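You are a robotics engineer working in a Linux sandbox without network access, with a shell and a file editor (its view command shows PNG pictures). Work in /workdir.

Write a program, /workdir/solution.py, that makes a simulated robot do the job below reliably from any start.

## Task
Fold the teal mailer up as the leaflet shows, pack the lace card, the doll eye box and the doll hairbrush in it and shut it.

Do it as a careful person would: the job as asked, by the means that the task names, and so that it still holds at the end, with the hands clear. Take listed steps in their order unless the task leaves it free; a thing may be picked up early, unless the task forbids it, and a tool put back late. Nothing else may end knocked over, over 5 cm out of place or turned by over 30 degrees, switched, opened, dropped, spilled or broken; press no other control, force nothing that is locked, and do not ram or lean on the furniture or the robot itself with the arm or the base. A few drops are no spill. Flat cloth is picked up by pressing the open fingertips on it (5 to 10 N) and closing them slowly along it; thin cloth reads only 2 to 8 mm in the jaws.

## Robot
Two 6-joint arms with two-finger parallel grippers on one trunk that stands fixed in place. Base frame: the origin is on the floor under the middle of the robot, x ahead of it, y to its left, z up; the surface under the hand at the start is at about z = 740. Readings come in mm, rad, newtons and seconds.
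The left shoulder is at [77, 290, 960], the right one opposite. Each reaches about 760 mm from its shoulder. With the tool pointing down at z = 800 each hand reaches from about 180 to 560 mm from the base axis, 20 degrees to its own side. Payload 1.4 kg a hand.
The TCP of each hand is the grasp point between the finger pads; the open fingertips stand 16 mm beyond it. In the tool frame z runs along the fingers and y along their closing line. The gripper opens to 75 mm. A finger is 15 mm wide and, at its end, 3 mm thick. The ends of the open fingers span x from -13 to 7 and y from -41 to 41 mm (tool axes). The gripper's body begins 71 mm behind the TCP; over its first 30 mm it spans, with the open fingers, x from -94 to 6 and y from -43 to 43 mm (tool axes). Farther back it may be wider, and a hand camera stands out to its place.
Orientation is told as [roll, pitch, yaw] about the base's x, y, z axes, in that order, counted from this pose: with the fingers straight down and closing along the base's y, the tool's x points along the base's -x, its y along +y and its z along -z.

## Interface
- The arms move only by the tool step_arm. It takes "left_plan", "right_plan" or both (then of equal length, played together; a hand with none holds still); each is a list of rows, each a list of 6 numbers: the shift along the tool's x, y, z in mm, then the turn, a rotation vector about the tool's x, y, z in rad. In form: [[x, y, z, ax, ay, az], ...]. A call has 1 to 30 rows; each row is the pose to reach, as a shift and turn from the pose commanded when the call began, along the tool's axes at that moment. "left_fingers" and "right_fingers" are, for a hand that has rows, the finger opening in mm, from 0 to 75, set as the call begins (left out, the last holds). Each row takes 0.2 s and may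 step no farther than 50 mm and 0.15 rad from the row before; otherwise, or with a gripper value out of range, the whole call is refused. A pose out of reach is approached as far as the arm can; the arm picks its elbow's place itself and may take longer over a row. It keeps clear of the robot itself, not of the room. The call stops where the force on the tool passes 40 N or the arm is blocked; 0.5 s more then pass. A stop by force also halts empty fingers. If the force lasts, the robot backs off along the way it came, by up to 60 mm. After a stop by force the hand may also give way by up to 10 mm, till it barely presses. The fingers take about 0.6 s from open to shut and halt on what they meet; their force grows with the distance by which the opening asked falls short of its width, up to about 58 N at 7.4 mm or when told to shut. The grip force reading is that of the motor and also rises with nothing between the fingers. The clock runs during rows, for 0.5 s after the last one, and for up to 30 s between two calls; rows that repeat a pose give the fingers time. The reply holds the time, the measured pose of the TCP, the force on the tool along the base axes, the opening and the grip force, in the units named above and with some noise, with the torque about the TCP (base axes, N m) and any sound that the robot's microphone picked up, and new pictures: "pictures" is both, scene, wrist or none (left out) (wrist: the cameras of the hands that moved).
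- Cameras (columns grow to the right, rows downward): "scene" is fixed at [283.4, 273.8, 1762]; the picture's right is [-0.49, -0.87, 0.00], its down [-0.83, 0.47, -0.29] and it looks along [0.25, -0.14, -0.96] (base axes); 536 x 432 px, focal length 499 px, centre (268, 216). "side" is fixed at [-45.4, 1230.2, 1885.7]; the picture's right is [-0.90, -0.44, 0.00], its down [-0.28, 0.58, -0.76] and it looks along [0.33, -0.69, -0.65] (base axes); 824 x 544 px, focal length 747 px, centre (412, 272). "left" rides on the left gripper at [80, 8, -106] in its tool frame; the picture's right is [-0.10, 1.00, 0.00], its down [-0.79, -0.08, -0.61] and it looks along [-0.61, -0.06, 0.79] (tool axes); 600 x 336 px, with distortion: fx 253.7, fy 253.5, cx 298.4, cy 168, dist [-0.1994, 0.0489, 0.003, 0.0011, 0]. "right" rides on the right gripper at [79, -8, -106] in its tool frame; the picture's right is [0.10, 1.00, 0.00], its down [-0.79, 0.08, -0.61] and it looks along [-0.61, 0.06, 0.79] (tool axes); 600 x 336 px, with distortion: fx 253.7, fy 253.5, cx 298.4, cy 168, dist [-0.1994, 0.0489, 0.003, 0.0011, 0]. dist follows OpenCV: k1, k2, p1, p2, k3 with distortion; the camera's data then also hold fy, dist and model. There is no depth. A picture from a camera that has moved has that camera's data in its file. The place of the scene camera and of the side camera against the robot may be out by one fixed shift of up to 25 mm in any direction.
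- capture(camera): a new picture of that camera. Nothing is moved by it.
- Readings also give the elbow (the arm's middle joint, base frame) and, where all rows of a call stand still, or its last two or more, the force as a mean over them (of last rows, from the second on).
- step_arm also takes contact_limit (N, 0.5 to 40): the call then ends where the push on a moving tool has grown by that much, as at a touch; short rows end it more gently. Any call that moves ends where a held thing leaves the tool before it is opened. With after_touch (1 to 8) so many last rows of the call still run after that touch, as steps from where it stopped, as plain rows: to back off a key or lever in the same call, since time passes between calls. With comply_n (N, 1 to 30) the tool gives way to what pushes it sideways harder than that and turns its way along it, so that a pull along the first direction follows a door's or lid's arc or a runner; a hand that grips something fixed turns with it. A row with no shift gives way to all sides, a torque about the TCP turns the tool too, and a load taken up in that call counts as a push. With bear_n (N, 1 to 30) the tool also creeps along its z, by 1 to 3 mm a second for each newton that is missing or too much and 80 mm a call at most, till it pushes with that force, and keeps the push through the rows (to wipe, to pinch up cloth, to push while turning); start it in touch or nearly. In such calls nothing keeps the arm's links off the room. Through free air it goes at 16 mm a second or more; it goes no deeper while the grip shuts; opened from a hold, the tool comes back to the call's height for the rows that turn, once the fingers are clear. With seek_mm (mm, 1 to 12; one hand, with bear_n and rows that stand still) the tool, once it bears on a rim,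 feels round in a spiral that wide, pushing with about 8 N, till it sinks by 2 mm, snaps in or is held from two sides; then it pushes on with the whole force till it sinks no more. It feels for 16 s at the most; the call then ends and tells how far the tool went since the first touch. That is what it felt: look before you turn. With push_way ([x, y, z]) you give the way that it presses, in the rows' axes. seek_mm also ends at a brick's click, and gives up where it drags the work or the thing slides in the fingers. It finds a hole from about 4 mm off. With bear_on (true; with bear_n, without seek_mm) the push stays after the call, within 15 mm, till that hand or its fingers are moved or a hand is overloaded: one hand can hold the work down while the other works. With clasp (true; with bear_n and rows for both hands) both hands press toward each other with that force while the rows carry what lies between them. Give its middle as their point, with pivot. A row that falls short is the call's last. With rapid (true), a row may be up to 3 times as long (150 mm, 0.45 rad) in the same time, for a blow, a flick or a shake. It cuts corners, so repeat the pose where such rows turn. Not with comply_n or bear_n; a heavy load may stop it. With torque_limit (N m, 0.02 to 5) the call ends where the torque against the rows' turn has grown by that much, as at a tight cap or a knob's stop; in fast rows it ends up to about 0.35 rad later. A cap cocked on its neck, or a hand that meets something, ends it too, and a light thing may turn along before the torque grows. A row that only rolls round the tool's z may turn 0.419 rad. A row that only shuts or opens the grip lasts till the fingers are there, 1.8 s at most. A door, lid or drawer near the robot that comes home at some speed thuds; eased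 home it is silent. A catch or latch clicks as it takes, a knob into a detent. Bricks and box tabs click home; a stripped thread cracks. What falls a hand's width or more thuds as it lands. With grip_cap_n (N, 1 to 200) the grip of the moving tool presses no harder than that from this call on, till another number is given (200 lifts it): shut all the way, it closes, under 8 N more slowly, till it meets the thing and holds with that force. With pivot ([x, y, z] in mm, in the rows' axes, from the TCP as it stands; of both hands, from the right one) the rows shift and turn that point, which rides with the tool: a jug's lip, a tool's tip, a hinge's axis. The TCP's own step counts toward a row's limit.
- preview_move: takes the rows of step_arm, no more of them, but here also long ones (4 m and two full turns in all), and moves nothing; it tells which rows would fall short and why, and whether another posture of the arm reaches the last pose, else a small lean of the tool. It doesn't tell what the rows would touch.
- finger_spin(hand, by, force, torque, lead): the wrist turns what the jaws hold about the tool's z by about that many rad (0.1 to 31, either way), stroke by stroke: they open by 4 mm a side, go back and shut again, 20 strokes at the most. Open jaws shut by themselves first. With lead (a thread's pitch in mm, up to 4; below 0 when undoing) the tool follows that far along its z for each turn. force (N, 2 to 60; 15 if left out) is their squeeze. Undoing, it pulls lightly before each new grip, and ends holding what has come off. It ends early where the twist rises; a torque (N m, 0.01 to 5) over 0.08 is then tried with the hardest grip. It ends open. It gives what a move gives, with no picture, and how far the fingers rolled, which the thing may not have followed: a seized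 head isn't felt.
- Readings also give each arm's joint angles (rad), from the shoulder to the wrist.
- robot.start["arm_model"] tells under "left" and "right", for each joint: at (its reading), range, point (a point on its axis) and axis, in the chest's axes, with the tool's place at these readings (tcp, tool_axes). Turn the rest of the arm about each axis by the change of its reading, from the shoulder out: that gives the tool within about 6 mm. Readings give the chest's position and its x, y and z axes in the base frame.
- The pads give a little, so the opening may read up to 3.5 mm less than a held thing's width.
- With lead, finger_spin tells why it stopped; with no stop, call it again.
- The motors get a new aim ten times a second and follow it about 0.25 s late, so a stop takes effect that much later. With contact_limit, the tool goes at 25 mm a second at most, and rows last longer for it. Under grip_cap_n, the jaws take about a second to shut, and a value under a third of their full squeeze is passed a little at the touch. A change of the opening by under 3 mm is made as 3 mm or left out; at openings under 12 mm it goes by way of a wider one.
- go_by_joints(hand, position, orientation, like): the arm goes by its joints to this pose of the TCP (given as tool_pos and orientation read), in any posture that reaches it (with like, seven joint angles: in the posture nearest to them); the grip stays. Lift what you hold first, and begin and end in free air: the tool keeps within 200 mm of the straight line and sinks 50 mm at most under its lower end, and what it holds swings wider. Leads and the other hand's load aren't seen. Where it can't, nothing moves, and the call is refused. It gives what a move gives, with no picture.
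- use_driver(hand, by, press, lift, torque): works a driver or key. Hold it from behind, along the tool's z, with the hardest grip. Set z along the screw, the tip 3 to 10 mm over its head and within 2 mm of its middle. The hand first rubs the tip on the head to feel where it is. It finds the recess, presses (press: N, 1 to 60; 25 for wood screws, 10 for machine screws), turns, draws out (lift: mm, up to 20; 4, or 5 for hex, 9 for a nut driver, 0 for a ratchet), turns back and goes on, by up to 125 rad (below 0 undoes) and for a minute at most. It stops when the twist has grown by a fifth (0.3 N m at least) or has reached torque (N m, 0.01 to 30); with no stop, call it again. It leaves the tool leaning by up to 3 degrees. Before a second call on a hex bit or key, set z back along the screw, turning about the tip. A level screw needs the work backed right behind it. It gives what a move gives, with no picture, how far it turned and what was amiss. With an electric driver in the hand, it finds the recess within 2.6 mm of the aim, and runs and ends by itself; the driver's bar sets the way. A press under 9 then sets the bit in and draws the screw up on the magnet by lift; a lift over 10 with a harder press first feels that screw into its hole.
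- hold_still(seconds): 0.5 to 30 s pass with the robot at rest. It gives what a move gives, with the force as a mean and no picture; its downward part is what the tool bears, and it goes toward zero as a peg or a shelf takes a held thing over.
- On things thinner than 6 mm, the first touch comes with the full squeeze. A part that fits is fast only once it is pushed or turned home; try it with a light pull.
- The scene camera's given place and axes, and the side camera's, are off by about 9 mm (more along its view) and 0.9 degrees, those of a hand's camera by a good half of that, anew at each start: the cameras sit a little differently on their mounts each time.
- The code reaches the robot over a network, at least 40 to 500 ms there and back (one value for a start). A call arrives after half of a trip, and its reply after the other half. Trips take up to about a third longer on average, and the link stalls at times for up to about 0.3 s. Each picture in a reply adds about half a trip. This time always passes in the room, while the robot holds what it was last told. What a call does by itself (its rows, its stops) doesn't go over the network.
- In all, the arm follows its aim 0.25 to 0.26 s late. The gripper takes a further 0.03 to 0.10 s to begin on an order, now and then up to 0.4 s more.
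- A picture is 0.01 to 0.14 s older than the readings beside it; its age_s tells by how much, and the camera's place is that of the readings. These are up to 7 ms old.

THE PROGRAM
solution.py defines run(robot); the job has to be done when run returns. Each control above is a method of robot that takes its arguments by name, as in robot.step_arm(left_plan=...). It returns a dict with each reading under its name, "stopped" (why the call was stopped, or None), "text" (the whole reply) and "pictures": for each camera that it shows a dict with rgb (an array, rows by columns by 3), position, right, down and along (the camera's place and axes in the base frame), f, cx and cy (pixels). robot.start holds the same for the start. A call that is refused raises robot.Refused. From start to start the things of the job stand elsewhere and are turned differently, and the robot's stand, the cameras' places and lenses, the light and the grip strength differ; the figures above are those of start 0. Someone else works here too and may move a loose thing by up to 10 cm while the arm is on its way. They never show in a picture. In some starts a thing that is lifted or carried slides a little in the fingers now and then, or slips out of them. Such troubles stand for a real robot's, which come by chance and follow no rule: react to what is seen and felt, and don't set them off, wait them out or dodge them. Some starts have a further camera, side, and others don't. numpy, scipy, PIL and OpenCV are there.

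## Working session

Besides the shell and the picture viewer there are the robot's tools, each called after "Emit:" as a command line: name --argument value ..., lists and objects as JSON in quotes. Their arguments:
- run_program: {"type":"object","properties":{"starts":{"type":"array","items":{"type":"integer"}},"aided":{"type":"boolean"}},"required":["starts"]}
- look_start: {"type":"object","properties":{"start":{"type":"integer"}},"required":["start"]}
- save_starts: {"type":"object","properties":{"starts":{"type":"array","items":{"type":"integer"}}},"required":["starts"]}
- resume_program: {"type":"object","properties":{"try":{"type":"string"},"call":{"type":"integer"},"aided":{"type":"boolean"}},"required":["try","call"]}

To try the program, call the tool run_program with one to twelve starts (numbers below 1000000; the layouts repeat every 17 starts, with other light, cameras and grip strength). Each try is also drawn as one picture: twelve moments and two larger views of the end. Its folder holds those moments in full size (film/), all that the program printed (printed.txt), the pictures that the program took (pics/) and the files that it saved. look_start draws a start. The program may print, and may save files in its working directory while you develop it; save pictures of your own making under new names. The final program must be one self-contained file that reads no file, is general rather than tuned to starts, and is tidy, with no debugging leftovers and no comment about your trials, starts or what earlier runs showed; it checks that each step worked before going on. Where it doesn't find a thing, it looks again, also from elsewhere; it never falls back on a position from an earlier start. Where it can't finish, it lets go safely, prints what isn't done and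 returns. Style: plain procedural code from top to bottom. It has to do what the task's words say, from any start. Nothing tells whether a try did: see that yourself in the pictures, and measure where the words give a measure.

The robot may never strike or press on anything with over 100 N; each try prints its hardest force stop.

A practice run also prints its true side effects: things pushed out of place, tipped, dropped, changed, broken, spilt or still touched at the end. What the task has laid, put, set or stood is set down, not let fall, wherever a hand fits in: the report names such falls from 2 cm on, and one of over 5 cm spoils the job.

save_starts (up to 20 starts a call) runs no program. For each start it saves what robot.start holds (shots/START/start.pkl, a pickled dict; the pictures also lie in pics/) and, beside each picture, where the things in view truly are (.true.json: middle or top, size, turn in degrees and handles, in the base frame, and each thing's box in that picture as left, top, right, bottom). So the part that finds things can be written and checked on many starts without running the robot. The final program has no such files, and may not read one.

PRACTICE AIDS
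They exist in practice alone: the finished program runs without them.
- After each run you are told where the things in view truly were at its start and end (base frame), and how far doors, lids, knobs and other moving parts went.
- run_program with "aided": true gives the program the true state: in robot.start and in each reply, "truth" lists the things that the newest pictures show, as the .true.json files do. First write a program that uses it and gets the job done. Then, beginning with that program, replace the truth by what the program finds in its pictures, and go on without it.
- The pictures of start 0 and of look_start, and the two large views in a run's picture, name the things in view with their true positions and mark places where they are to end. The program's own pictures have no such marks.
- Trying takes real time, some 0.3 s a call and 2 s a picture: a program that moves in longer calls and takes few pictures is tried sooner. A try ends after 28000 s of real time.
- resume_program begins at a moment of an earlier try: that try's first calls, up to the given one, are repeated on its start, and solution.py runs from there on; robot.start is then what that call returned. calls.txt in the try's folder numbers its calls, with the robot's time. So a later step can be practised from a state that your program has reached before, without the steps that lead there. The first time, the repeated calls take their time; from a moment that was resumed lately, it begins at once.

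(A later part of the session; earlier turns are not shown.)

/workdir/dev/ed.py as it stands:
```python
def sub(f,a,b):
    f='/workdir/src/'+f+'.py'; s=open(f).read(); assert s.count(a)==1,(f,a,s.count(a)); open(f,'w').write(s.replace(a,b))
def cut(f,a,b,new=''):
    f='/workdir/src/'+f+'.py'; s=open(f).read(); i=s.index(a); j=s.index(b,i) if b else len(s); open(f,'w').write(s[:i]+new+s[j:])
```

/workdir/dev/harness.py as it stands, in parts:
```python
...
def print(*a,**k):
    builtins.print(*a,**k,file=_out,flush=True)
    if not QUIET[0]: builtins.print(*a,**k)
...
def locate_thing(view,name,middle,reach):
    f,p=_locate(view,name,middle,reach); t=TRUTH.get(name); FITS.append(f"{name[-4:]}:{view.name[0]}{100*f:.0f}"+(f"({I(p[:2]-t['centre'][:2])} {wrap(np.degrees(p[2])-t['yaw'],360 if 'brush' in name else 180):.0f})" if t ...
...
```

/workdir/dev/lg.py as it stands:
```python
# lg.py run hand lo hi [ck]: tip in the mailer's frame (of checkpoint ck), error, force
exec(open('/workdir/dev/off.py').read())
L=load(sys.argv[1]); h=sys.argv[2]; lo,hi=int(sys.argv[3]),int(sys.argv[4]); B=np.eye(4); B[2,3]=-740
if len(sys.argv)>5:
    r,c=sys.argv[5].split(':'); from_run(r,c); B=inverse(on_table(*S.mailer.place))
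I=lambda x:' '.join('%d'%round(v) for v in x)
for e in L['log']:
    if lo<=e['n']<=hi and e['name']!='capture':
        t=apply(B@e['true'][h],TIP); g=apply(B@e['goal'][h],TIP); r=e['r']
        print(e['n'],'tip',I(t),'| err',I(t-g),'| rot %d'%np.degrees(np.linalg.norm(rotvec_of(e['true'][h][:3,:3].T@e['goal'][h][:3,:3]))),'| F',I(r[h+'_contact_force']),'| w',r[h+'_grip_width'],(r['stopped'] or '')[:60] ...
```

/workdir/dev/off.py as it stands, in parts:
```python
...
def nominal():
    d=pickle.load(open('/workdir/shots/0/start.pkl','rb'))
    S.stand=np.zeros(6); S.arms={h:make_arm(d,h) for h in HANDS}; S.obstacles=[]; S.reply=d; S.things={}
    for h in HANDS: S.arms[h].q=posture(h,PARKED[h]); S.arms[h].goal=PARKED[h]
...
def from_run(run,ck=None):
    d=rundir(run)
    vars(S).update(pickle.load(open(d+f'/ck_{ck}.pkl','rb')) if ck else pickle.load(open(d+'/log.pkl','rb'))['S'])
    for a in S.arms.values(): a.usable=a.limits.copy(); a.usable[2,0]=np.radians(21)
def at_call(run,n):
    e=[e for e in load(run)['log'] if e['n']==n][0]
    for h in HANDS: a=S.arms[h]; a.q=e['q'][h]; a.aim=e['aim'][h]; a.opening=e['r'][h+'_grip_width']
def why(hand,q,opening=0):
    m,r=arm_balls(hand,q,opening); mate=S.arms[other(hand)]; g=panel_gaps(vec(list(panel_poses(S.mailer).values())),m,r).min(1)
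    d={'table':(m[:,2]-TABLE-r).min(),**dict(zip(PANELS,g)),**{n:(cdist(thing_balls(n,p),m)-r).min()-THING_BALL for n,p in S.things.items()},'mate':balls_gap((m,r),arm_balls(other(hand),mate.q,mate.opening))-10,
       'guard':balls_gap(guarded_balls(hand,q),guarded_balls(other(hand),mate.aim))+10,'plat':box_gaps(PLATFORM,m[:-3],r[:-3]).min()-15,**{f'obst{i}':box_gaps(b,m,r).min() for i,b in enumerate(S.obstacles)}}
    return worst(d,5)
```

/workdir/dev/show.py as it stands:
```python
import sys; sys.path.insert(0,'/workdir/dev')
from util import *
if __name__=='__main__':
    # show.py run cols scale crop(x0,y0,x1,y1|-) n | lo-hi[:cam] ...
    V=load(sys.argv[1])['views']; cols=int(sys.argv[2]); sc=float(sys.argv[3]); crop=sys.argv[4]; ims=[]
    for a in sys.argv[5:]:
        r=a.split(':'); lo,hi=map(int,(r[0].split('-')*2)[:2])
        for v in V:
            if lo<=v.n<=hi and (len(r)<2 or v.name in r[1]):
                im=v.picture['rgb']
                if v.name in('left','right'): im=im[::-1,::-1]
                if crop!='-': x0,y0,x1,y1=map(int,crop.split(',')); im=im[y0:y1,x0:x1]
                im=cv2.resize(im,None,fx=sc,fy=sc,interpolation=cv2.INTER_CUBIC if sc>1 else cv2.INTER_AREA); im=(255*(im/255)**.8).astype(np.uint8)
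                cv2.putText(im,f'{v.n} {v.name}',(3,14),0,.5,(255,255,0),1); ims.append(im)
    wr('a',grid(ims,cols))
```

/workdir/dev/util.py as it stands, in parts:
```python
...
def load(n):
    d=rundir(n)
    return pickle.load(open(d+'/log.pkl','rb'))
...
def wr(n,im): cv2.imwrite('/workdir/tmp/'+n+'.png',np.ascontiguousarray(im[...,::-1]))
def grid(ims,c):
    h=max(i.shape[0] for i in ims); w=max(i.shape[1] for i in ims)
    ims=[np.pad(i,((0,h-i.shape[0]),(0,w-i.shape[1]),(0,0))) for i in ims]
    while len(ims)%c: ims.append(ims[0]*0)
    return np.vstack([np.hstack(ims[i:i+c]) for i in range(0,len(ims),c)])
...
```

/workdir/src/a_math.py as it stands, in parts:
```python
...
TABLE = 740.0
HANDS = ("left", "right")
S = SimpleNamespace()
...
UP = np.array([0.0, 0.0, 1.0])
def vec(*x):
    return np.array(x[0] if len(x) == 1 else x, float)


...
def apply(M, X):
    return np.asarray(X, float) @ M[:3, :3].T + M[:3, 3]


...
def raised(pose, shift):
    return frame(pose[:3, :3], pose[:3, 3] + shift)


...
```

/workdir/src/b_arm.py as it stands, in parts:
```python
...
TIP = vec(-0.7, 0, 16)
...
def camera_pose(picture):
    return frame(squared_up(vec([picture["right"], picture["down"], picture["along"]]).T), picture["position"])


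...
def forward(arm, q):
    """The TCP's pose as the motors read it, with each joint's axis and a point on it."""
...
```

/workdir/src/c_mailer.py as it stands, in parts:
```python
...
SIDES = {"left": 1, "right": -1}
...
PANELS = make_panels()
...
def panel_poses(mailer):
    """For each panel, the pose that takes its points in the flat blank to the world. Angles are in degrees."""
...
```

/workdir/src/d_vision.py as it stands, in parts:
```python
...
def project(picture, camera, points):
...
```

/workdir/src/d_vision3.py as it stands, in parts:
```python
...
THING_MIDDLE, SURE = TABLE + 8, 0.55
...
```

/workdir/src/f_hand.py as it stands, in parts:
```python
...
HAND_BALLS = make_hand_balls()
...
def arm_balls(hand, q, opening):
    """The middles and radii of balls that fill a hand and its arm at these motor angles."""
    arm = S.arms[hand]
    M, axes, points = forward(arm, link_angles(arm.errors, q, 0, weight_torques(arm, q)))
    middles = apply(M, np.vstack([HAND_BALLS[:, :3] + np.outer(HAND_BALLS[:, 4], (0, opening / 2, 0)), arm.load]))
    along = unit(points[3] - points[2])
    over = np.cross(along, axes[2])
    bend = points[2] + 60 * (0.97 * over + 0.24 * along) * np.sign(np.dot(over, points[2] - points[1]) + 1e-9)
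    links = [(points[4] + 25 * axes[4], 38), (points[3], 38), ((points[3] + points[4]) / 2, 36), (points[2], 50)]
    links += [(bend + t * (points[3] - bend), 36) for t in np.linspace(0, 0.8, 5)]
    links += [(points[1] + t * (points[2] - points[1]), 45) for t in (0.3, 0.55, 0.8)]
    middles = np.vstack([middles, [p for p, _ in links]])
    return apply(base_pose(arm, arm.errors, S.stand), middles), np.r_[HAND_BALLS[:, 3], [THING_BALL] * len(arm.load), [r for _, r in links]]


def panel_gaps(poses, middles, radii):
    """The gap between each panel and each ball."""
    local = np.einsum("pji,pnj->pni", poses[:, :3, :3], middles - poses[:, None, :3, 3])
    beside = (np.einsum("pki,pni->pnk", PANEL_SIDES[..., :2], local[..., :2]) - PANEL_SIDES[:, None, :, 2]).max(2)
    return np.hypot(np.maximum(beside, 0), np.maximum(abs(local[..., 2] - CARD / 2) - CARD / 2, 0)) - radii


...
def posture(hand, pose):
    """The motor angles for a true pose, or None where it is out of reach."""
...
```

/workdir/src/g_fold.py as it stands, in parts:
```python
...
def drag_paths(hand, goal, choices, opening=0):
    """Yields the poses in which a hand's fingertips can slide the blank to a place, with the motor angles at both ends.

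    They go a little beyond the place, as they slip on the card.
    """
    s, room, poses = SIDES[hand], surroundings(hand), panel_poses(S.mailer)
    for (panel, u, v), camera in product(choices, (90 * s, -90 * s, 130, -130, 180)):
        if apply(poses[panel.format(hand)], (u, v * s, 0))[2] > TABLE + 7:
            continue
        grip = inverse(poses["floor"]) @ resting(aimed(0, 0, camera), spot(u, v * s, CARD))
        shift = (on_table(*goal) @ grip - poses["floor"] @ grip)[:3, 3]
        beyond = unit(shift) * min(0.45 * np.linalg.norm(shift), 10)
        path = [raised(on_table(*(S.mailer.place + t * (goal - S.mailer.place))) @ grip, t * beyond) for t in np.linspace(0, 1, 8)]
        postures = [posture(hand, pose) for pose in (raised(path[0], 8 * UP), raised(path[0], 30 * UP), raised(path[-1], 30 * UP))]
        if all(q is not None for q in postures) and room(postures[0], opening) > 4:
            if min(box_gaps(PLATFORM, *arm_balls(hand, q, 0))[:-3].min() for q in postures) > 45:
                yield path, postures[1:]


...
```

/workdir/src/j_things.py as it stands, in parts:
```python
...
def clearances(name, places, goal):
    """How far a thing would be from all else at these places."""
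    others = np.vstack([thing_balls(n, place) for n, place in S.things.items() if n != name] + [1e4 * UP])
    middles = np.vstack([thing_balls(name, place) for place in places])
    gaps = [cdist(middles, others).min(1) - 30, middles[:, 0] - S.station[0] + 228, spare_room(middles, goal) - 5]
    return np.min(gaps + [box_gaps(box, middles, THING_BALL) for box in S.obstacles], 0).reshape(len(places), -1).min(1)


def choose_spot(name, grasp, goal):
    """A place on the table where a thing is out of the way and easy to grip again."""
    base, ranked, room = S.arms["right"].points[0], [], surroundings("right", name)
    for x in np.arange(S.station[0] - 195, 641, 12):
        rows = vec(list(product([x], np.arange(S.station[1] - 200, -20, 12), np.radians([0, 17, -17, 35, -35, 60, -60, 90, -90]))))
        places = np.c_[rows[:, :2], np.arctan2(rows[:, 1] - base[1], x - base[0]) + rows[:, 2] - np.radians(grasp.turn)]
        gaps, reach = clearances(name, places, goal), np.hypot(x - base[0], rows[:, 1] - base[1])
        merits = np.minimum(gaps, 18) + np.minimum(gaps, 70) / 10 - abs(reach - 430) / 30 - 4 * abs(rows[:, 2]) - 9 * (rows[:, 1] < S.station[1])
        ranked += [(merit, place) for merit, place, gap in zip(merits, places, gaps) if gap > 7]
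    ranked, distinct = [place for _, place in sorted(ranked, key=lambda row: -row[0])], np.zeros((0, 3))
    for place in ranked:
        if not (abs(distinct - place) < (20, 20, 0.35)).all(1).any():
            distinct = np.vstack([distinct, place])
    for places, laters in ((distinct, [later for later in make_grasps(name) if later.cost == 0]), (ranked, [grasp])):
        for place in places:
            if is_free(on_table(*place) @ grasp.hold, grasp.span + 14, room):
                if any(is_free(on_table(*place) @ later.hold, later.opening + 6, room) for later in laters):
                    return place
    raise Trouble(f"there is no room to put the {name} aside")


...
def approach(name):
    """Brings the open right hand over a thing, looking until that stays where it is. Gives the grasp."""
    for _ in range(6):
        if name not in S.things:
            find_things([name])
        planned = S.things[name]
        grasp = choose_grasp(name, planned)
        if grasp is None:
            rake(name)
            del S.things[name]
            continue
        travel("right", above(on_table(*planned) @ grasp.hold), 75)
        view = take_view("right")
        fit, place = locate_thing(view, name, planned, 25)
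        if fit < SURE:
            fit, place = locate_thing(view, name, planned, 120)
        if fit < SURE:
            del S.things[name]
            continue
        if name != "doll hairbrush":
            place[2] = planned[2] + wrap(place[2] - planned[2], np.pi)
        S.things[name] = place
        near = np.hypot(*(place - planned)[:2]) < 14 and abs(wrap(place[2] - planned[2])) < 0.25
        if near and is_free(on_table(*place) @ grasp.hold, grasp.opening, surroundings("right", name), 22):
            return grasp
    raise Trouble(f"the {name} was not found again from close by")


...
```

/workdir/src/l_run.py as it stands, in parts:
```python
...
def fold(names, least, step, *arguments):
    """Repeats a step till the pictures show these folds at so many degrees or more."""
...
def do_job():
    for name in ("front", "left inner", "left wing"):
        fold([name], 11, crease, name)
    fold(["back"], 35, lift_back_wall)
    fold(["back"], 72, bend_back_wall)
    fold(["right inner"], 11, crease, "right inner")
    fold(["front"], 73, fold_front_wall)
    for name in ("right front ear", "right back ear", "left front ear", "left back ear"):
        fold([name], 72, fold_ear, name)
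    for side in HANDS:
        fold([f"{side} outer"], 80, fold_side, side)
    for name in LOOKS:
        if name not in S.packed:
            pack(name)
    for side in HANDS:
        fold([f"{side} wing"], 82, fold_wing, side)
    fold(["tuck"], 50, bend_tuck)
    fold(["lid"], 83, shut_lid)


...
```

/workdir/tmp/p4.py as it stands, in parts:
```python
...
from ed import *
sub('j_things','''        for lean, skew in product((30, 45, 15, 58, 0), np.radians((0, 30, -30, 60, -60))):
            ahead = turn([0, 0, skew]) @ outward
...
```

View /workdir/tmp/a.png

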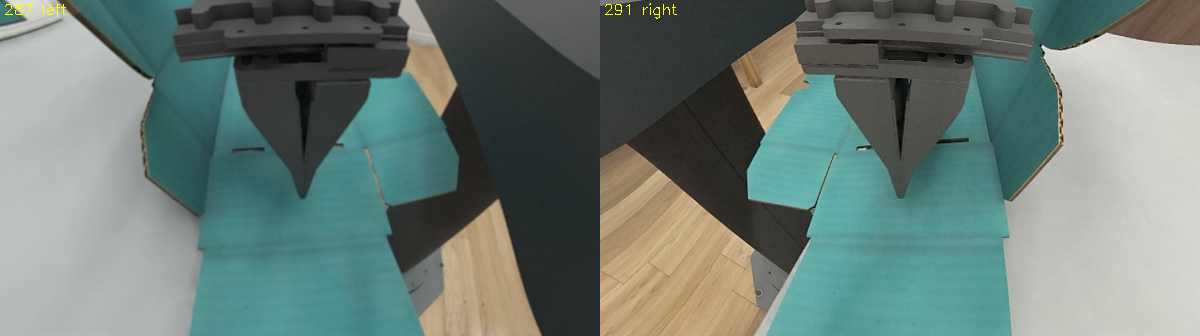

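```bash
cd /workdir && cat src/d_vision3.py; cut -c1-200 runs/100_start1/out.txt | grep -v '^  find' | sed -n 1,200p | awk 'NR>20' | head -60
```

```text
# ---------------------------------------------------------------- finding the things and the furniture

def oblong(first, last, half):
    return vec([(first, -half), (last, -half), (last, half), (first, half)])


def oval(middle, long, short):
    angles = np.linspace(0, 2 * np.pi, 16, endpoint=False)
    return np.c_[middle + long * np.cos(angles), short * np.sin(angles)]


# Each thing's parts: outline, bottom, top, and the colours of top and sides relative to the table's.
TAN, WHITE, PURPLE, BROWN = vec(1.25, 1, 0.68), vec(1.3, 1.3, 1.27), vec(0.38, 0.3, 0.52), vec(0.6, 0.46, 0.32)
LOOKS = {"lace card": [(oblong(-38, 38, 20), 6, 8, TAN, 0.7 * TAN), (oblong(-28, 28, 21.5), 0, 14, WHITE, 0.75 * WHITE),
                       (oblong(-6.5, 6.5, 22), 0, 16, PURPLE, PURPLE)],
         "doll eye box": [(oblong(-26, 26, 20), 0, 16, vec(1.4, 1.38, 1.3), 0.8 * PURPLE), (oval(0, 18, 9), 16, 16, 0.9 * WHITE, WHITE)],
         "doll hairbrush": [(oblong(-47, 0, 6.5), 0, 12, TAN, 0.75 * TAN), (oval(22, 25, 17), 0, 8, TAN, 0.75 * TAN),
                            (oval(22, 18, 11), 8, 14, BROWN, BROWN)]}
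SIZES = {"lace card": (76, 44), "doll eye box": (52, 40), "doll hairbrush": (94, 34)}
THING_MIDDLE, SURE = TABLE + 8, 0.55


def contrast(ratios):
    """Colours relative to the table's, as logarithms in which hue counts for more than brightness."""
    logs = np.log(ratios)
    level = logs.mean(-1, keepdims=True)
    return np.clip(level, -0.7, 0.3) + 2.5 * (logs - level)


def contrast_map(view, corner, size, pitch):
    """The contrast to the table on the plane through the things' middles; 0 where that is hidden, teal or furniture."""
    rgb, clear = [from_above(view, image, corner, size, THING_MIDDLE, pitch)
                  for image in (view.picture["rgb"] + np.float32(4), view.free * (view.tint < 0.22))]
    x, y = np.meshgrid(*[corner[i] + np.arange(0, size[i], pitch) - S.station[i] for i in (0, 1)], indexing="ij")
    clear = (clear > 0.9) & (x > -222) & (x < 285) & ((y > np.where(x > 185, 68, 30)) | ((abs(x - 85) < 90) & (abs(y + 145) < 105)))
    if clear.sum() < 50:
        return 0 * rgb
    rough = contrast(np.maximum(rgb, 4) / np.median(rgb[clear], axis=0))
    bare = (clear & (abs(rough).max(2) < 0.2)).astype(np.float32)[..., None]
    table, weight = [cv2.blur(image, (int(90 / pitch),) * 2) for image in (rough * bare, bare)]
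    return ((rough - table / (weight[..., None] + 0.05)) * clear[..., None]).astype(np.float32)


def thing_picture(name, yaw, parallax, pitch, blur):
    """How a thing should look in a contrast map, and the patch of the map by which that is judged."""
    half = int((58 + 9 * abs(parallax).max()) / pitch)
    image = np.zeros((2 * half + 1, 2 * half + 1, 3), np.float32)
    for z in range(0, 17, 2):
        for outline, bottom, top, top_colour, side_colour in LOOKS[name]:
            if bottom <= z <= top:
                cells = (outline @ turn([0, 0, yaw])[:2, :2].T + (z - 8) * parallax) / pitch + half
                colour = contrast(top_colour if z == top else side_colour).tolist()
                cv2.fillPoly(image, [np.round(16 * cells[:, ::-1]).astype(np.int32)], colour, shift=4)
    patch = cv2.dilate(image.any(2).astype(np.float32), cv2.getStructuringElement(cv2.MORPH_ELLIPSE, (1 + 2 * int(7 / pitch),) * 2))
    return cv2.GaussianBlur(image, (0, 0), blur / pitch), patch


def match_thing(view, name, middle, reach, yaws, pitch, taken):
    """How well (up to 1) a thing fits a view near a point, but not at taken ones, and at which place (x, y, yaw)."""
    sight = vec(*middle[:2], THING_MIDDLE) - view.camera[:3, 3]
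    parallax, blur = np.clip(sight[:2] / -sight[2], -3, 3), np.linalg.norm(sight) / view.picture["f"]
    corner = vec(middle[:2]) - reach - 62 - 9 * abs(parallax).max()
    seen = contrast_map(view, corner, 2 * (middle[:2] - corner), pitch)
    for place in taken:
        cv2.circle(seen, ((place[:2] - corner)[::-1] / pitch).astype(int).tolist(), int(38 / pitch), (0, 0, 0), -1)
    best = -1, None
    for yaw in yaws:
        image, patch = thing_picture(name, yaw, parallax, pitch, blur)
        energy = cv2.matchTemplate((seen ** 2).sum(2), patch, cv2.TM_CCORR) + (image ** 2).sum()
        _, fit, _, (column, row) = cv2.minMaxLoc(2 * cv2.matchTemplate(seen, image, cv2.TM_CCORR) / energy)
        if fit > best[0]:
            best = fit, vec(*(corner + pitch * (vec(row, column) + len(image) // 2)), yaw)
    return best


def best_match(view, name, middle, reach, taken=()):
    yaws = np.radians(np.arange(0, 360 if name == "doll hairbrush" else 180, 15))
    place = match_thing(view, name, middle, reach, yaws, 2.5, taken)[1]
    return match_thing(view, name, place, 8, place[2] + np.radians(np.arange(-12, 13, 2)), 1.0, taken)


def locate_thing(view, name, middle, reach):
    """The best fit of a thing, and its place, where none of the other things fits better."""
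    taken = []
    for _ in LOOKS:
        fit, place = best_match(view, name, middle, reach, taken)
        if fit < SURE or all(best_match(view, rival, place, 8, taken)[0] < fit for rival in LOOKS if rival != name):
            return fit, place
        taken.append(place)
    return 0, place


# The other work on the table, counted from the middle of the nearer row of red hair strips: boxes with a rounded skin.
FURNITURE = [((-174, -38, 0), (174, 33, 27), 0), ((-80, -142, 87), (-80, -142, 87), 73), ((-205, -190, 0), (-20, -95, 70), 0),
             ((178, -360, 0), (330, 70, 130), 0), ((212, -360, 0), (330, 70, 280), 0), ((272, 232, 0), (400, 663, 280), 0),
             ((-174, -326, 0), (174, -250, 27), 0)]


def locate_station(views):
    """The middle of the row of red strips that has no other to its left, and how well it was seen."""
    corner, size, pitch, red, seen = vec(100, -700), (750, 1000), 3.0, 0, 0.01
    for view in views:
        rgb = view.picture["rgb"].astype(np.float32)
        red += from_above(view, (rgb[..., 0] > 1.7 * rgb[..., 1] + 5) * view.free, corner, size, TABLE + 18, pitch)
        seen += from_above(view, view.free, corner, size, TABLE + 18, pitch)
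    row = np.zeros((141, 121), np.float32)
    for x in np.arange(-140, 141, 56):
        for y, weight in ((0, 1), (288, -1)):
            cv2.ellipse(row, (12 + round(y / pitch), 70 + round(x / pitch)), (8, 5), 0, 0, 360, weight, -1)
    _, fit, _, (column, line) = cv2.minMaxLoc(cv2.matchTemplate(red / seen, cv2.GaussianBlur(row, (0, 0), 2), cv2.TM_CCORR))
    return corner + pitch * vec(line + 70, column + 12), fit / (row > 0).sum()


fold_side t940 (395 118 -1) off 1 -1 0 s98 LFear=85/86 LBear=84/85 RFear=84/85 RBear=82/83 ck 542
  SOUND 610 heard: click, click
fold t1067 (399 122 -2) off 1 -1 -0 s90 front=92/90 back=88/89 LBear=84/90 Lwing=21/20 Louter=90/90 Ltop=94/90 Linner=90/89 raise_~5 pull_w~10 latch_~9 ck 628
fold_side t1075 (399 121 -2) off 1 -2 -0 s91 LBear=84/90 RFear=84/85 RBear=82/83 ck 635
  SOUND 690 heard: click, click
fold t1193 (404 121 -2) off 1 -1 -0 s92 Ltop=96/88 RBear=84/90 Router=91/90 Rtop=91/90 Rinner=90/90 raise_~5 latch_~6 ck 710
slide_box t1230 (383 72 -0) off 0 -0 -0 s87 Ltop=96/88 ck 735
  pick[745] c0.0 p22 t0 w44 card:r77(2 0 -1)
pack t1290 (383 72 -0) off 0 -1 -0 s92 LBear=84/90 Ltop=96/88 ck 760
  pick[769] c0.0 p29 t0 w40  box:r75(3 1 0)
pack t1351 (382 69 1) off 1 -1 -1 s89 Ltop=97/88 ck 789
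  pick[802] c1.8 p22 t180 w0 rush:r77(18 -46 175) rush:r75(15 -36 175) rush:r76(16 -44 172)
  at 802 ['put_aside', 'pick_up', 'pick_up'] Backing off: the fingers did not close on the doll hairbrush
pack t1408 (382 69 1) off 1 -1 -1 s89 Ltop=97/88 ck 812
  pick[822] c14.1 p-12 t54 w0 rush:r90(3 -2 1)
pack t1474 (382 69 1) off 1 -1 -1 s88 Ltop=97/88 ck 837
  pick[844] c6.4 p0 t15 w14 rush:r92(3 -2 0)
STOPPED 850 stopped in row 2 (right hand): the arm was blocked (forearm on something outside); the commanded pose is now the measured one
  at 850 ['put_aside', 'put_on_table', 'put_down', 'settle', 'send'] Backing off: stopped in row 2 (right hand): the arm was blocked (forearm on something outside); the commanded pose is now the measu
pack t1542 (388 72 5) off 1 -1 -1 s89 Ltop=97/88 ck 869
slide_box t1576 (386 73 -0) off 1 -1 -0 s89 Ltop=98/88 Rtop=93/87 ck 894
  pick[902] c9.8 p-12 t15 w14 rush:r88(3 -1 -1) rush:r88(4 -2 -1)
pack t1648 (385 73 -0) off 0 -1 -0 s89 Ltop=98/88 Rtop=93/87 ck 918
  pick[927] c1.5 p29 t165 w14 rush:r89(-2 2 -1)
pack t1693 (386 72 -0) off 1 -2 -0 s89 LBear=83/90 Ltop=98/88 Rtop=93/87 ck 942
  pick[949] c0.0 p29 t180 w14 rush:r90(1 1 -1)
pack t1752 (390 74 -0) off 0 -1 -0 s89 Ltop=98/88 Rtop=93/87 ck 968
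hold_for_ t1776 (396 82 -6) off 2 -2 -0 s90 RBear=85/90 Rtop=93/87 ck -
fold t1835 (395 80 -6) off 1 -2 -1 s90 Lwing=90/90 Ltop=98/88 Rtop=93/86 fold_w~4 ck 1025
hold_for_ t1860 (394 86 -6) off 0 0 -1 s88 LBear=84/90 Ltop=98/88 Rtop=93/86 ck -
fold t1918 (393 85 -5) off 1 -1 -0 s91 Ltop=98/87 Rwing=93/92 Rtop=93/86 fold_w~5 ck 1084
hold_for_ t1943 (393 84 -6) off 1 1 -0 s88 Ltop=99/87 Linner=88/93 Rtop=93/86 ck -
fold t2002 (391 84 -5) off 1 -0 -0 s92 tuck=65/64 Ltop=99/86 Linner=87/94 Rtop=94/86 bend_t~12 ck 1140
shut_lid t2060 (390 83 -6) off 1 -1 0 s99 lid=79/79 tuck=101/99 Ltop=99/86 Linner=87/94 Rtop=94/85 lead_c~9 ck 1178
fold t2113 (391 82 -6) off 1 -2 -0 s99 lid=85/91 tuck=94/88 Ltop=99/86 Linner=87/94 Rtop=94/85 press_~6 ck 1215
END front=90 back=91 lid=91 tuck=88? LFear=90 LBear=90 Lwing=89 Louter=90 Ltop=86 Linner=94 RFear=90 RBear=90 Rwing=92 Router=90 Rtop=85 Rinner=94
real 1051 cpu 174 sim 2115.7
```

```bash
cd /workdir && grep -n "rush" runs/100_start1/out.txt | cut -c1-260; python3 dev/show.py 100.1 2 1 - 790-800:right 842-860:scene; python3 dev/lg.py 100.1 right 840 852 2>&1 | cut -c1-200
```

```text
1:  find card:s72(-2 -1 -3) card:r42(-2 -3 5) card:r68(1 -1 1)  box:s73(-3 -1 -2)  box:r80(-1 0 -0)  box:r28(-176 139 -30) rush:s89(-0 -2 -2) rush:r60(2 -24 6) rush:r93(1 0 0)
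5:  find card:r25(-316 -24 54) card:s71(-1 -1 1)  box:r26(6 7 86)  box:s51(181 -252 23) rush:r14(81 234 -9) rush:s90(-0 -2 -2)  box:r79(3 -0 2)
8:  find card:r23(-303 33 -12) card:s70(-1 -0 -1)  box:r24(6 8 86)  box:s51(180 -251 23) rush:r14(81 233 -6) rush:s90(-0 -2 -2)  box:r79(2 -1 2)
9:  pick[163] c3.3 p22 t-15 w14 rush:r87(1 2 1)
11:  find card:r24(-304 30 -12) card:s70(-1 -1 -1)  box:r28(6 8 86)  box:s53(183 -250 35) rush:r15(180 510 156) rush:s90(-1 -2 0)  box:r78(3 -2 2)
36:  pick[802] c1.8 p22 t180 w0 rush:r77(18 -46 175) rush:r75(15 -36 175) rush:r76(16 -44 172)
37:  at 802 ['put_aside', 'pick_up', 'pick_up'] Backing off: the fingers did not close on the doll hairbrush
39:  find rush:r30(-108 459 -20) rush:s89(-1 -1 -1)
40:  pick[822] c14.1 p-12 t54 w0 rush:r90(3 -2 1)
42:  find rush:r31(-129 414 93) rush:s88(-0 -1 0)
43:  pick[844] c6.4 p0 t15 w14 rush:r92(3 -2 0)
47:  find rush:r30(-117 455 -31) rush:s85(1 -1 -3)
49:  pick[902] c9.8 p-12 t15 w14 rush:r88(3 -1 -1) rush:r88(4 -2 -1)
51:  find rush:r88(-2 2 -1) rush:s52(-20 7 1)
52:  pick[927] c1.5 p29 t165 w14 rush:r89(-2 2 -1)
54:  find rush:r62(1 7 -8) rush:s73(8 1 3)
55:  pick[949] c0.0 p29 t180 w14 rush:r90(1 1 -1)
840 tip 449 -314 26 | err -1 0 -1 | rot 0 | F -1 0 1 | w 45.0  
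841 tip 449 -313 27 | err -1 0 0 | rot 0 | F -2 0 -1 | w 45.0  
842 tip 450 -314 4 | err -1 0 -2 | rot 0 | F 0 0 5 | w 45.0  
843 tip 451 -312 5 | err 0 1 0 | rot 0 | F -6 -1 0 | w 13.5  
844 tip 448 -313 50 | err -1 0 -1 | rot 0 | F 0 0 -2 | w 13.5  
845 tip 337 -102 50 | err -1 -1 -1 | rot 0 | F 0 0 2 | w 13.5  
846 tip 355 -89 30 | err 18 13 10 | rot 4 | F 0 -1 4 | w 13.5  
847 tip 356 -89 28 | err 19 12 9 | rot 4 | F -2 -3 6 | w 13.5  
848 tip 355 -89 28 | err 18 13 9 | rot 4 | F 1 -1 9 | w 13.5  
849 tip 353 -91 27 | err 15 11 7 | rot 4 | F 0 -1 9 | w 13.5  
850 tip 361 -86 28 | err 24 15 9 | rot 6 | F 1 0 1 | w 13.5 stopped in row 2 (right hand): the arm was blocked (forearm  
851 tip 443 -318 50 | err -6 -5 -1 | rot 2 | F -4 1 0 | w 13.5  
852 tip 440 -319 18 | err -11 -6 -1 | rot 2 | F -1 0 1 | w 13.5  
```

View /workdir/tmp/a.png

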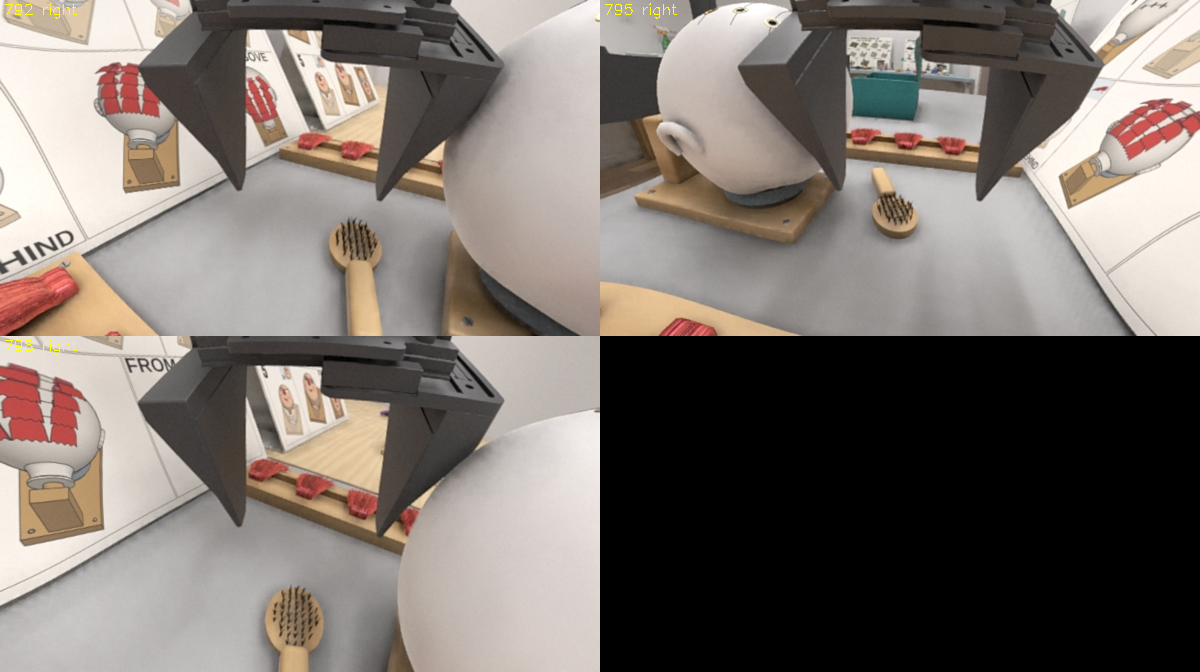

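```bash
cd /workdir && cat > tmp/b2.py <<'EOF'
import sys; sys.path.insert(0,'dev')
from off import *
from_run('100.1',837)
L={e['n']:e for e in load('100.1')['log']}
for n in (845,846,848,850):
    at_call('100.1',n); a=S.arms['right']
    print(n,np.degrees(a.q),why('right',a.q,13)); print('   aim',np.degrees(a.aim),why('right',a.aim,13))
    M,ax,pt=forward(a,a.q); print(pt.round(), M[:3,2], M[:3,0], L[n]['r']['right_elbow'])
print(S.station,S.obstacles)
EOF
python3 tmp/b2.py; ls runs/100_start1/film | head -20
```

```text
845 [34.7 37.6 96.  52.1 94.8 32.4] right wing 15; doll hairbrush 31; lid 34; tuck 39; front 40;
   aim [34.9 38.5 96.2 51.9 94.2 32.5] right wing 17; doll hairbrush 24; lid 35; front 35; tuck 36;
[[  60. -300.  919.]
 [  76. -289.  960.]
 [ 209. -197. 1169.]
 [ 389.  -72. 1044.]
 [ 415.  -54.  966.]
 [ 381.  -81.  935.]] [-0.  -0.1 -1. ] [-1. -0.  0.] [209.0, -197.0, 1169.1]
846 [34.6 39.7 96.4 44.7 94.5 32. ] right wing 3; doll hairbrush 14; lid 20; table 28; right outer 28;
   aim [34.8 42.1 98.1 46.5 94.2 31.9] doll hairbrush -4; table 11; right wing 16; front 21; right top 25;
[[  60. -300.  919.]
 [  76. -289.  960.]
 [ 215. -193. 1163.]
 [ 390.  -72. 1028.]
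 [ 422.  -50.  953.]
 [ 391.  -75.  919.]] [ 0.  -0.1 -1. ] [-1. -0. -0.] [214.9, -193.1, 1163.2]
848 [34.7 40.  96.5 44.6 94.7 32.4] right wing 2; doll hairbrush 13; lid 20; table 26; right outer 28;
   aim [ 34.9  45.2 100.   51.4  94.9  32.5] doll hairbrush -6; table -2; right outer 28; right wing 29; right top 29;
[[  60. -300.  919.]
 [  76. -289.  960.]
 [ 216. -192. 1162.]
 [ 390.  -71. 1026.]
 [ 422.  -50.  951.]
 [ 391.  -75.  917.]] [ 0.  -0.1 -1. ] [-1. -0. -0.] [215.9, -192.1, 1162.1]
850 [34.5 39.8 96.5 43.2 94.7 32.1] right wing 0; lid 17; doll hairbrush 17; right outer 26; table 26;
   aim [ 34.9  47.8 101.8  56.1  94.9  31.7] doll hairbrush -10; table -6; obst0 9; plat 24; right wing 32;
[[  60. -300.  919.]
 [  76. -289.  960.]
 [ 216. -193. 1163.]
 [ 391.  -72. 1027.]
 [ 424.  -50.  953.]
 [ 393.  -74.  918.]] [ 0.1 -0.1 -1. ] [-1.  -0.  -0.1] [216.0, -192.9, 1162.8]
[ 424. -205.] [(array([ 250., -243.,  740.]), array([ 598., -172.,  767.]), 0), (array([ 344., -347.,  827.]), array([ 344., -347.,  827.]), 73), (array([ 219., -395.,  740.]), array([ 404., -300.,  810.]), 0), (array([ 602., -565.,  740.]), array([ 754., -135.,  870.]), 0), (array([ 636., -565.,  740.]), array([ 754., -135., 1020.]), 0), (array([696.,  27., 740.]), array([ 824.,  458., 1020.]), 0), (array([ 250., -531.,  740.]), array([ 598., -455.,  767.]), 0)]
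00_0s.png
01_89s.png
02_316s.png
03_501s.png
04_705s.png
05_929s.png
06_1193s.png
07_1351s.png
08_1576s.png
09_1776s.png
10_2061s.png
11_2116s.png
```

```bash
cd /workdir && cat >> tmp/b2.py <<'EOF'
for n in (845,846,848):
    g=L[n]['goal']['right']; q=posture('right',g); print(n,apply(g,TIP),why('right',q,13))
    m,r=arm_balls('right',q,13); G=panel_gaps(vec(list(panel_poses(S.mailer).values())),m,r); i=np.unravel_index(G.argmin(),G.shape); print(list(PANELS)[i[0]],i[1]-len(HAND_BALLS),m[i[1]],r[i[1]])
g=raised(g,-14*UP); q=posture('right',g); print(apply(g,TIP),why('right',q,13))
print(S.mailer.place,{k:round(v) for k,v in S.mailer.angles.items()})
print(apply(panel_poses(S.mailer)['right wing'],np.c_[PANELS['right wing'].outline,np.zeros(7)]))
for n in (845,846,848,850):
    print(n,[(t['name'][12:],t.get('now'),t['centre']) for t in L[n]['r'].get('truth',[]) if any(k in t['name'] for k in('lid','back wall')) or t['name']=='teal mailer'])
EOF
python3 tmp/b2.py | tail -22
```

```text
 [ 424.  -50.  953.]
 [ 393.  -74.  918.]] [ 0.1 -0.1 -1. ] [-1.  -0.  -0.1] [216.0, -192.9, 1162.8]
[ 424. -205.] [(array([ 250., -243.,  740.]), array([ 598., -172.,  767.]), 0), (array([ 344., -347.,  827.]), array([ 344., -347.,  827.]), 73), (array([ 219., -395.,  740.]), array([ 404., -300.,  810.]), 0), (array([ 602., -565.,  740.]), array([ 754., -135.,  870.]), 0), (array([ 636., -565.,  740.]), array([ 754., -135., 1020.]), 0), (array([696.,  27., 740.]), array([ 824.,  458., 1020.]), 0), (array([ 250., -531.,  740.]), array([ 598., -455.,  767.]), 0)]
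845 [ 337.5 -101.7  790.6] right wing 13; doll hairbrush 32; lid 33; tuck 38; front 41;
right wing -22 [417.5 -56.5 886.4] 16.0
846 [ 337.5 -101.7  759.6] doll hairbrush 4; right wing 13; table 18; lid 29; front 30;
right wing -6 [419.1 -83.1 886. ] 16.0
848 [ 337.5 -101.7  759.6] doll hairbrush 4; right wing 13; table 18; lid 29; front 30;
right wing -6 [419.1 -83.1 886. ] 16.0
[ 337.5 -101.7  745.6] doll hairbrush -1; table 4; right wing 12; front 18; right outer 20;
[381.7  68.8   0. ] {'front': 91, 'back': 89, 'lid': 0, 'tuck': -2, 'left front ear': 86, 'left back ear': 85, 'left wing': 21, 'left outer': 90, 'left top': 97, 'left inner': 89, 'right front ear': 86, 'right back ear': 85, 'right wing': 0, 'right outer': 91, 'right top': 92, 'right inner': 90}
[[448.4 -36.9 821.9]
 [449.  -52.6 833. ]
 [449.7 -67.6 849.7]
 [450.3 -79.4 866.7]
 [451.1 -79.4 903.5]
 [450.3 -16.5 925.8]
 [447.8 -16.6 815.4]]
845 [('', None, [381.0, 70.0, 741.0]), ('right lid wing', 0.0, [448.0, -43.0, 875.0]), ('left lid wing', 20.8, [432.0, 184.0, 875.0])]
846 [('', None, [382.0, 74.0, 744.0]), ('right lid wing', -1.1, [457.0, -37.0, 874.0]), ('left lid wing', 20.8, [437.0, 189.0, 875.0])]
848 [('', None, [382.0, 74.0, 744.0]), ('right lid wing', -1.2, [457.0, -37.0, 874.0]), ('left lid wing', 20.8, [437.0, 189.0, 875.0])]
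850 [('', None, [387.0, 73.0, 741.0]), ('right lid wing', -1.2, [463.0, -35.0, 875.0]), ('left lid wing', 20.9, [430.0, 190.0, 875.0])]
```

```bash
cd /workdir && cat > tmp/b3.py <<'EOF'
import sys; sys.path.insert(0,'dev')
from off import *
nominal(); d=pickle.load(open('shots/0/start.pkl','rb'))
ims=[]
for cam in ('side',):
    P=d['pictures'][cam]; C=camera_pose(P); im=cv2.resize(P['rgb'],None,fx=4,fy=4,interpolation=cv2.INTER_CUBIC); raw=im.copy()
    for h in HANDS:
        a=S.arms[h]; m,r=arm_balls(h,a.at,75); print(h,forward(a,a.at)[1][3:],forward(a,a.at)[2][3:])
        px=project(P,C,m); z=(m-C[:3,3])@C[:3,2]
        for p,rr,zz in zip(px,r,z):
            if rr>15: cv2.circle(im,(4*(p+.5)).astype(int).tolist(),int(4*rr*P['f']/zz),(255,255,0),1)
        c=(4*project(P,C,m[-12:-11])[0]).astype(int); sl=np.s_[max(c[1]-330,0):max(c[1]-330,0)+700,c[0]-300:c[0]+300]
        ims+=[raw[sl],im[sl]]
wr('a',grid([cv2.resize(i,None,fx=.7,fy=.7,interpolation=cv2.INTER_AREA) for i in ims],4))
EOF
python3 tmp/b3.py
```

```text
left [[ 0.5  0.9  0. ]
 [ 0.9 -0.5  0. ]
 [-0.   0.   1. ]] [[ 355.   118.9 1192.5]
 [ 389.    98.1 1118.7]
 [ 355.4  118.4 1083.2]]
right [[ 0.5  0.9  0. ]
 [-0.9  0.5 -0. ]
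 [ 0.  -0.  -1. ]] [[ 312.9 -449.1 1235.4]
 [ 347.5 -469.6 1161.8]
 [ 313.7 -449.8 1126.1]]
```

View /workdir/tmp/a.png

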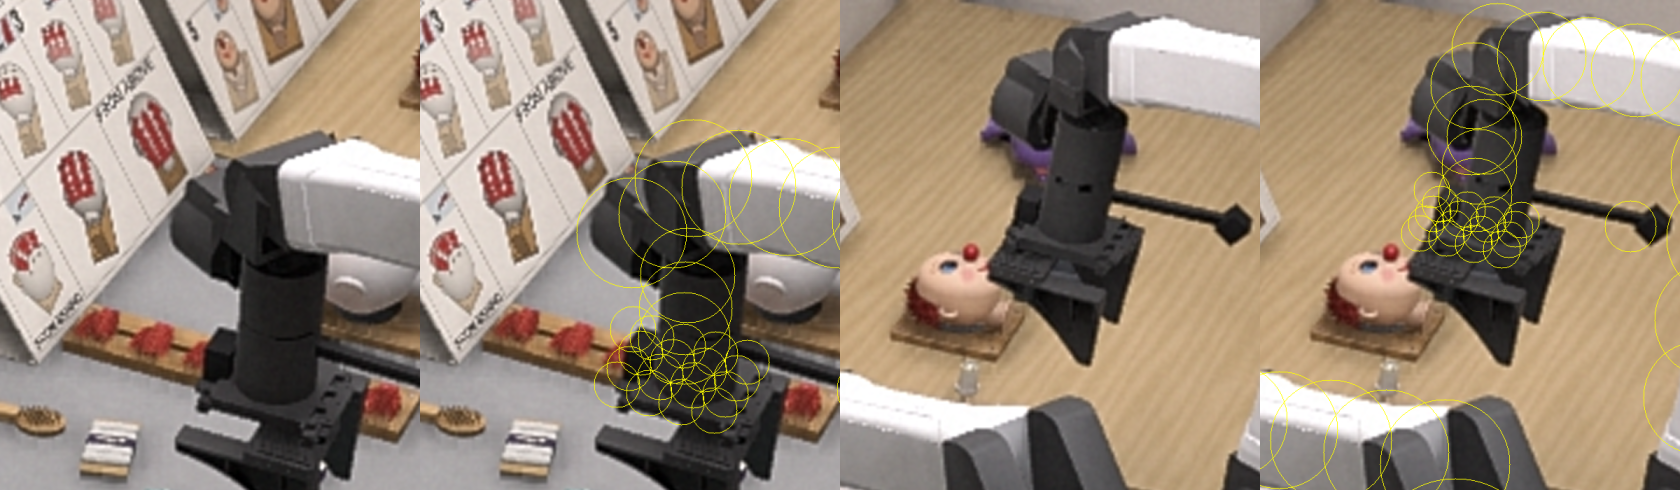

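```bash
cd /workdir && python3 - <<'EOF'
import sys; sys.path.insert(0,'dev')
from ed import *
sub('f_hand','links = [(points[4] + 25 * axes[4], 38),','links = [(points[4] + 25 * SIDES[hand] * axes[4], 38),')
sub('g_fold','''        if apply(poses[panel.format(hand)], (u, v * s, 0))[2] > TABLE + 7:
            continue
''','''        x, _, z = apply(poses[panel.format(hand)], (u, v * s, 0))
        if z > TABLE + 7 or x < S.station[0] + TABLE_EDGE + 10 + opening / 2:
            continue
''')
sub('d_vision3','''FURNITURE = [''','''TABLE_EDGE = -225
FURNITURE = [''')
sub('d_vision3','''# The other work on the table, counted from the middle of the nearer row of red hair strips: boxes with a rounded skin.''','''# The table's front edge and the other work (boxes with a rounded skin), counted from the middle of the nearer row of red hair strips.''')
sub('d_vision3','(x > -222)','(x > TABLE_EDGE + 3)')
sub('j_things','middles[:, 0] - S.station[0] + 228','middles[:, 0] - S.station[0] - TABLE_EDGE + 3')
sub('j_things','np.arange(S.station[0] - 195, 641, 12)','np.arange(S.station[0] + TABLE_EDGE + 30, 641, 12)')
sub('j_things','''locate_thing(view, name, planned, 25)
        if fit < SURE:
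            fit, place = locate_thing(view, name, planned, 120)''','''locate_thing(view, name, planned, 65)
        if fit < SURE:
            fit, place = locate_thing(view, name, planned, 130)''')
sub('l_run','''    fold(["front"], 73, fold_front_wall)
''','''    fold(["front"], 73, fold_front_wall)
    fold(["back"], 68, bend_back_wall)
''')
EOF
cut -c1-200 runs/100_start15/out.txt | grep -v '^  find' | sed -n 1,22p;  cut -c1-200 runs/100_start2/out.txt | grep -v '^  find' | sed -n 1,100p
```

```text
ready 24 station 412 -304 ck 98
slide_bla t186 (350 111 2) off -12 -1 0 s99  ck 116
fold t218 (349 110 2) off -13 -0 0 s100 Rinner=16/17 ck 135
fold t257 (349 110 2) off -12 -0 0 s100 front=16/17 ck 157
fold t287 (349 110 2) off -12 -1 0 s99 Linner=22/22 ck 175
fold t318 (348 109 2) off -12 -1 0 s100 Lwing=27/26 ck 194
fold t419 (320 97 5) off -13 -0 0 s91 back=80/80 LBear=-0/-6 RBear=-0/-6 lift_b~6 bend_b~9 ck 258
slide_bla t453 (383 118 2) off -13 -0 -0 s96 back=73/74 LBear=-0/-6 ck 276
fold t511 (387 117 0) off -13 0 0 s95 front=79/78 LBear=-0/-6 RFear=-0/-6 raise_~6 fold_f~3 ck 314
fold t566 (387 118 0) off -13 -0 0 s94 RFear=86/87 fold_e~7 ck 341
fold t618 (387 118 0) off -13 -0 0 s96 RBear=83/83 fold_e~5 ck 369
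fold t674 (387 118 0) off -13 1 0 s95 LFear=86/86 fold_e~8 ck 397
fold t726 (388 117 0) off -12 0 0 s94 LBear=86/86 fold_e~4 ck 425
fold_side t731 (387 117 0) off -13 0 0 s94 LFear=86/86 LBear=86/86 RFear=86/87 RBear=82/83 ck 432
  SOUND 489 heard: click, click
fold t841 (390 120 -1) off -12 -0 -1 s94 front=89/88 back=87/87 LFear=84/90 Lwing=21/21 Louter=90/90 Ltop=91/90 Linner=90/90 raise_~7 pull_w~10 latch_~6 releas~13 ck 508
fold_side t848 (390 119 -1) off -12 -1 -1 s95 RFear=85/87 RBear=83/83 ck 515
  sure 540 67 97
  SOUND 568 heard: click, click
fold t963 (393 118 -1) off -12 -0 0 s94 RBear=84/90 Router=90/90 Rtop=96/89 Rinner=90/90 raise_~6 latch_~6 ck 588
slide_box t996 (384 72 0) off -12 -1 0 s95 RBear=84/90 Rtop=96/88 ck 609
  pick[619] c0.0 p36 t0 w44 card:r64(-12 2 0)
ready 24 station 463 -205 ck 98
  pick[108] c0.0 p22 t180 w40  box:r75(-12 0 0)
clear_way t234 (383 256 -18) off -12 -0 -0 s97  ck 122
  pick[132] c0.0 p29 t0 w44 card:r65(-13 3 0)
clear_way t306 (383 256 -18) off -12 -0 -0 s97  ck 147
  pick[155] c0.0 p29 t180 w14 rush:r86(-10 1 0)
clear_way t360 (383 256 -18) off -12 -0 -0 s97  ck 172
slide_bla t423 (374 123 -2) off -12 0 -0 s93  ck 195
slide_bla t460 (379 109 1) off -12 1 -0 s97  ck 213
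fold t502 (380 108 0) off -11 0 -1 s98 Rinner=18/18 ck 234
fold t539 (379 109 1) off -12 2 -0 s98 front=17/17 ck 255
fold t580 (379 108 0) off -12 0 -1 s98 Linner=22/23 ck 276
fold t621 (378 106 1) off -11 1 -0 s97 Lwing=28/27 ck 297
fold t747 (300 78 22) off -11 -0 -0 s18,89 back=64/64 lift_b~9 bend_b~20 ck 361
  pick[378] c0.0 p29 t180 w14 rush:r68(-13 7 0)
clear_way t838 (299 79 22) off -12 -0 -0 s94  ck 396
slide_bla t885 (370 115 6) off -12 0 0 s95  ck 414
slide_bla t922 (377 112 0) off -13 1 0 s95  ck 432
fold t1048 (363 108 5) off -12 -0 -0 s84 back=84/83 LBear=1/-9 RBear=0/-9 lift_b~7 bend_b~10 ck 496
  sure 503 72 103
slide_bla t1099 (387 115 1) off -12 0 0 s91 LBear=1/-8 RBear=-0/-9 ck 515
fold t1172 (391 115 -0) off -11 0 -0 s89 front=82/81 LBear=1/-8 RFear=-1/-7 RBear=-0/-8 raise_~6 fold_f~4 ck 553
fold t1237 (390 116 -0) off -13 1 -0 s91 RFear=85/86 RBear=-0/-8 fold_e~6 ck 580
fold t1300 (390 115 -0) off -13 0 -0 s94 RBear=89/87 fold_e~5 ck 608
fold t1362 (390 115 -0) off -13 1 -0 s95 LFear=89/90 LBear=0/-8 fold_e~9 ck 635
fold t1425 (390 115 -0) off -13 1 -0 s97 LBear=87/88 fold_e~4 ck 663
fold_side t1434 (391 116 -0) off -12 2 -0 s97 LFear=89/90 LBear=87/88 RFear=85/86 RBear=89/87 ck 670
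  at 713 ['fold_side', 'pull_walls_up', 'guide', 'guide'] Backing off: the right fingers are held up
fold t1537 (377 99 -3) off -12 1 -0 s92 front=82/81 Louter=51/50 Linner=36/40 RBear=87/68 raise_~4 pull_w~15 ck 726
fold_side t1549 (377 99 -3) off -12 1 -0 s97 RFear=78/78 RBear=68/68 ck 733
slide_bla t1600 (391 116 -1) off -12 1 0 s97  ck 752
fold t1658 (391 116 -1) off -12 1 0 s97 RBear=94/92 fold_e~3 ck 776
fold t1712 (391 116 -1) off -12 1 0 s97 RFear=88/89 fold_e~8 ck 798
  SOUND 860 heard: click, click
fold t1860 (394 115 -2) off -12 -1 0 s95 front=90/89 back=87/88 Lwing=22/21 Louter=91/90 Ltop=90/90 Linner=90/90 raise_~6 pull_w~9 latch_~8 releas~11 ck 878
fold_side t1871 (394 116 -2) off -12 0 0 s95 RFear=87/89 RBear=91/92 ck 885
  SOUND 937 heard: click, click
fold t2013 (396 114 -2) off -11 0 -1 s95 Router=90/90 Rtop=96/88 Rinner=90/91 raise_~4 latch_~6 ck 957
slide_box t2054 (385 73 0) off -11 0 0 s93 Rtop=97/87 ck 979
  pick[987] c0.0 p29 t180 w44 card:r75(-9 -1 -1)
pack t2124 (384 76 -1) off -11 1 -0 s95 RFear=84/90 Rtop=97/87 ck 1006
  pick[1014] c0.0 p29 t0 w40  box:r73(-12 -0 -1)
pack t2193 (383 74 -1) off -12 -0 0 s90 RFear=84/90 Rtop=97/87 ck 1032
  pick[1039] c2.1 p40 t195 w14 rush:r83(-9 3 1)
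pack t2246 (383 74 -1) off -12 0 0 s92 RFear=84/90 Rtop=98/87 ck 1056
  pick[1064] c0.0 p29 t180 w14 rush:r87(-9 3 1)
pack t2312 (389 75 -1) off -12 -0 0 s95 Rtop=98/87 ck 1081
hold_for_ t2340 (395 85 -6) off -11 -0 0 s93 RFear=84/90 Rtop=98/87 Rinner=88/94 ck -
fold t2414 (394 86 -6) off -12 1 0 s94 Lwing=97/96 Rtop=99/86 Rinner=88/94 fold_w~4 ck 1135
hold_for_ t2447 (397 85 -6) off -11 2 0 s92 Rtop=99/86 ck -
fold t2524 (399 85 -6) off -12 1 -1 s95 Ltop=91/86 Rwing=95/94 Rtop=99/85 Rinner=87/94 fold_w~6 ck 1195
hold_for_ t2555 (396 85 -6) off -12 1 -1 s93 Ltop=91/86 Rtop=99/85 ck -
fold t2627 (397 85 -5) off -11 -0 -0 s96 tuck=62/62 Ltop=92/85 Rtop=99/85 Rinner=87/95 bend_t~10 ck 1250
shut_lid t2700 (395 84 -6) off -11 0 -0 s98 lid=78/77 tuck=99/100 Ltop=92/85 Rtop=100/84 Rinner=87/95 lead_c~14 ck 1288
STOPPED 1317 stopped in row 6 (right hand): the force on the tool passed its limit at 40 N (the readings are from after the stop); the commanded pose is now the measured one
  at 1317 ['shut_lid', 'press_top', 'bear', 'follow', 'send'] Backing off: stopped in row 6 (right hand): the force on the tool passed its limit at 40 N (the readings are from after the stop); the com
fold t2770 (396 98 -8) off -11 0 -0 s99 lid=85/91 Ltop=92/85 Rtop=100/84 Rinner=86/95 press_~5 ck 1328
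END front=89 back=91 lid=91 tuck=88? LFear=90 LBear=90? Lwing=95 Louter=90 Ltop=85 Linner=95 RFear=90 RBear=90 Rwing=89 Router=90 Rtop=84 Rinner=95
real 1222 cpu 113 sim 2774.6
```

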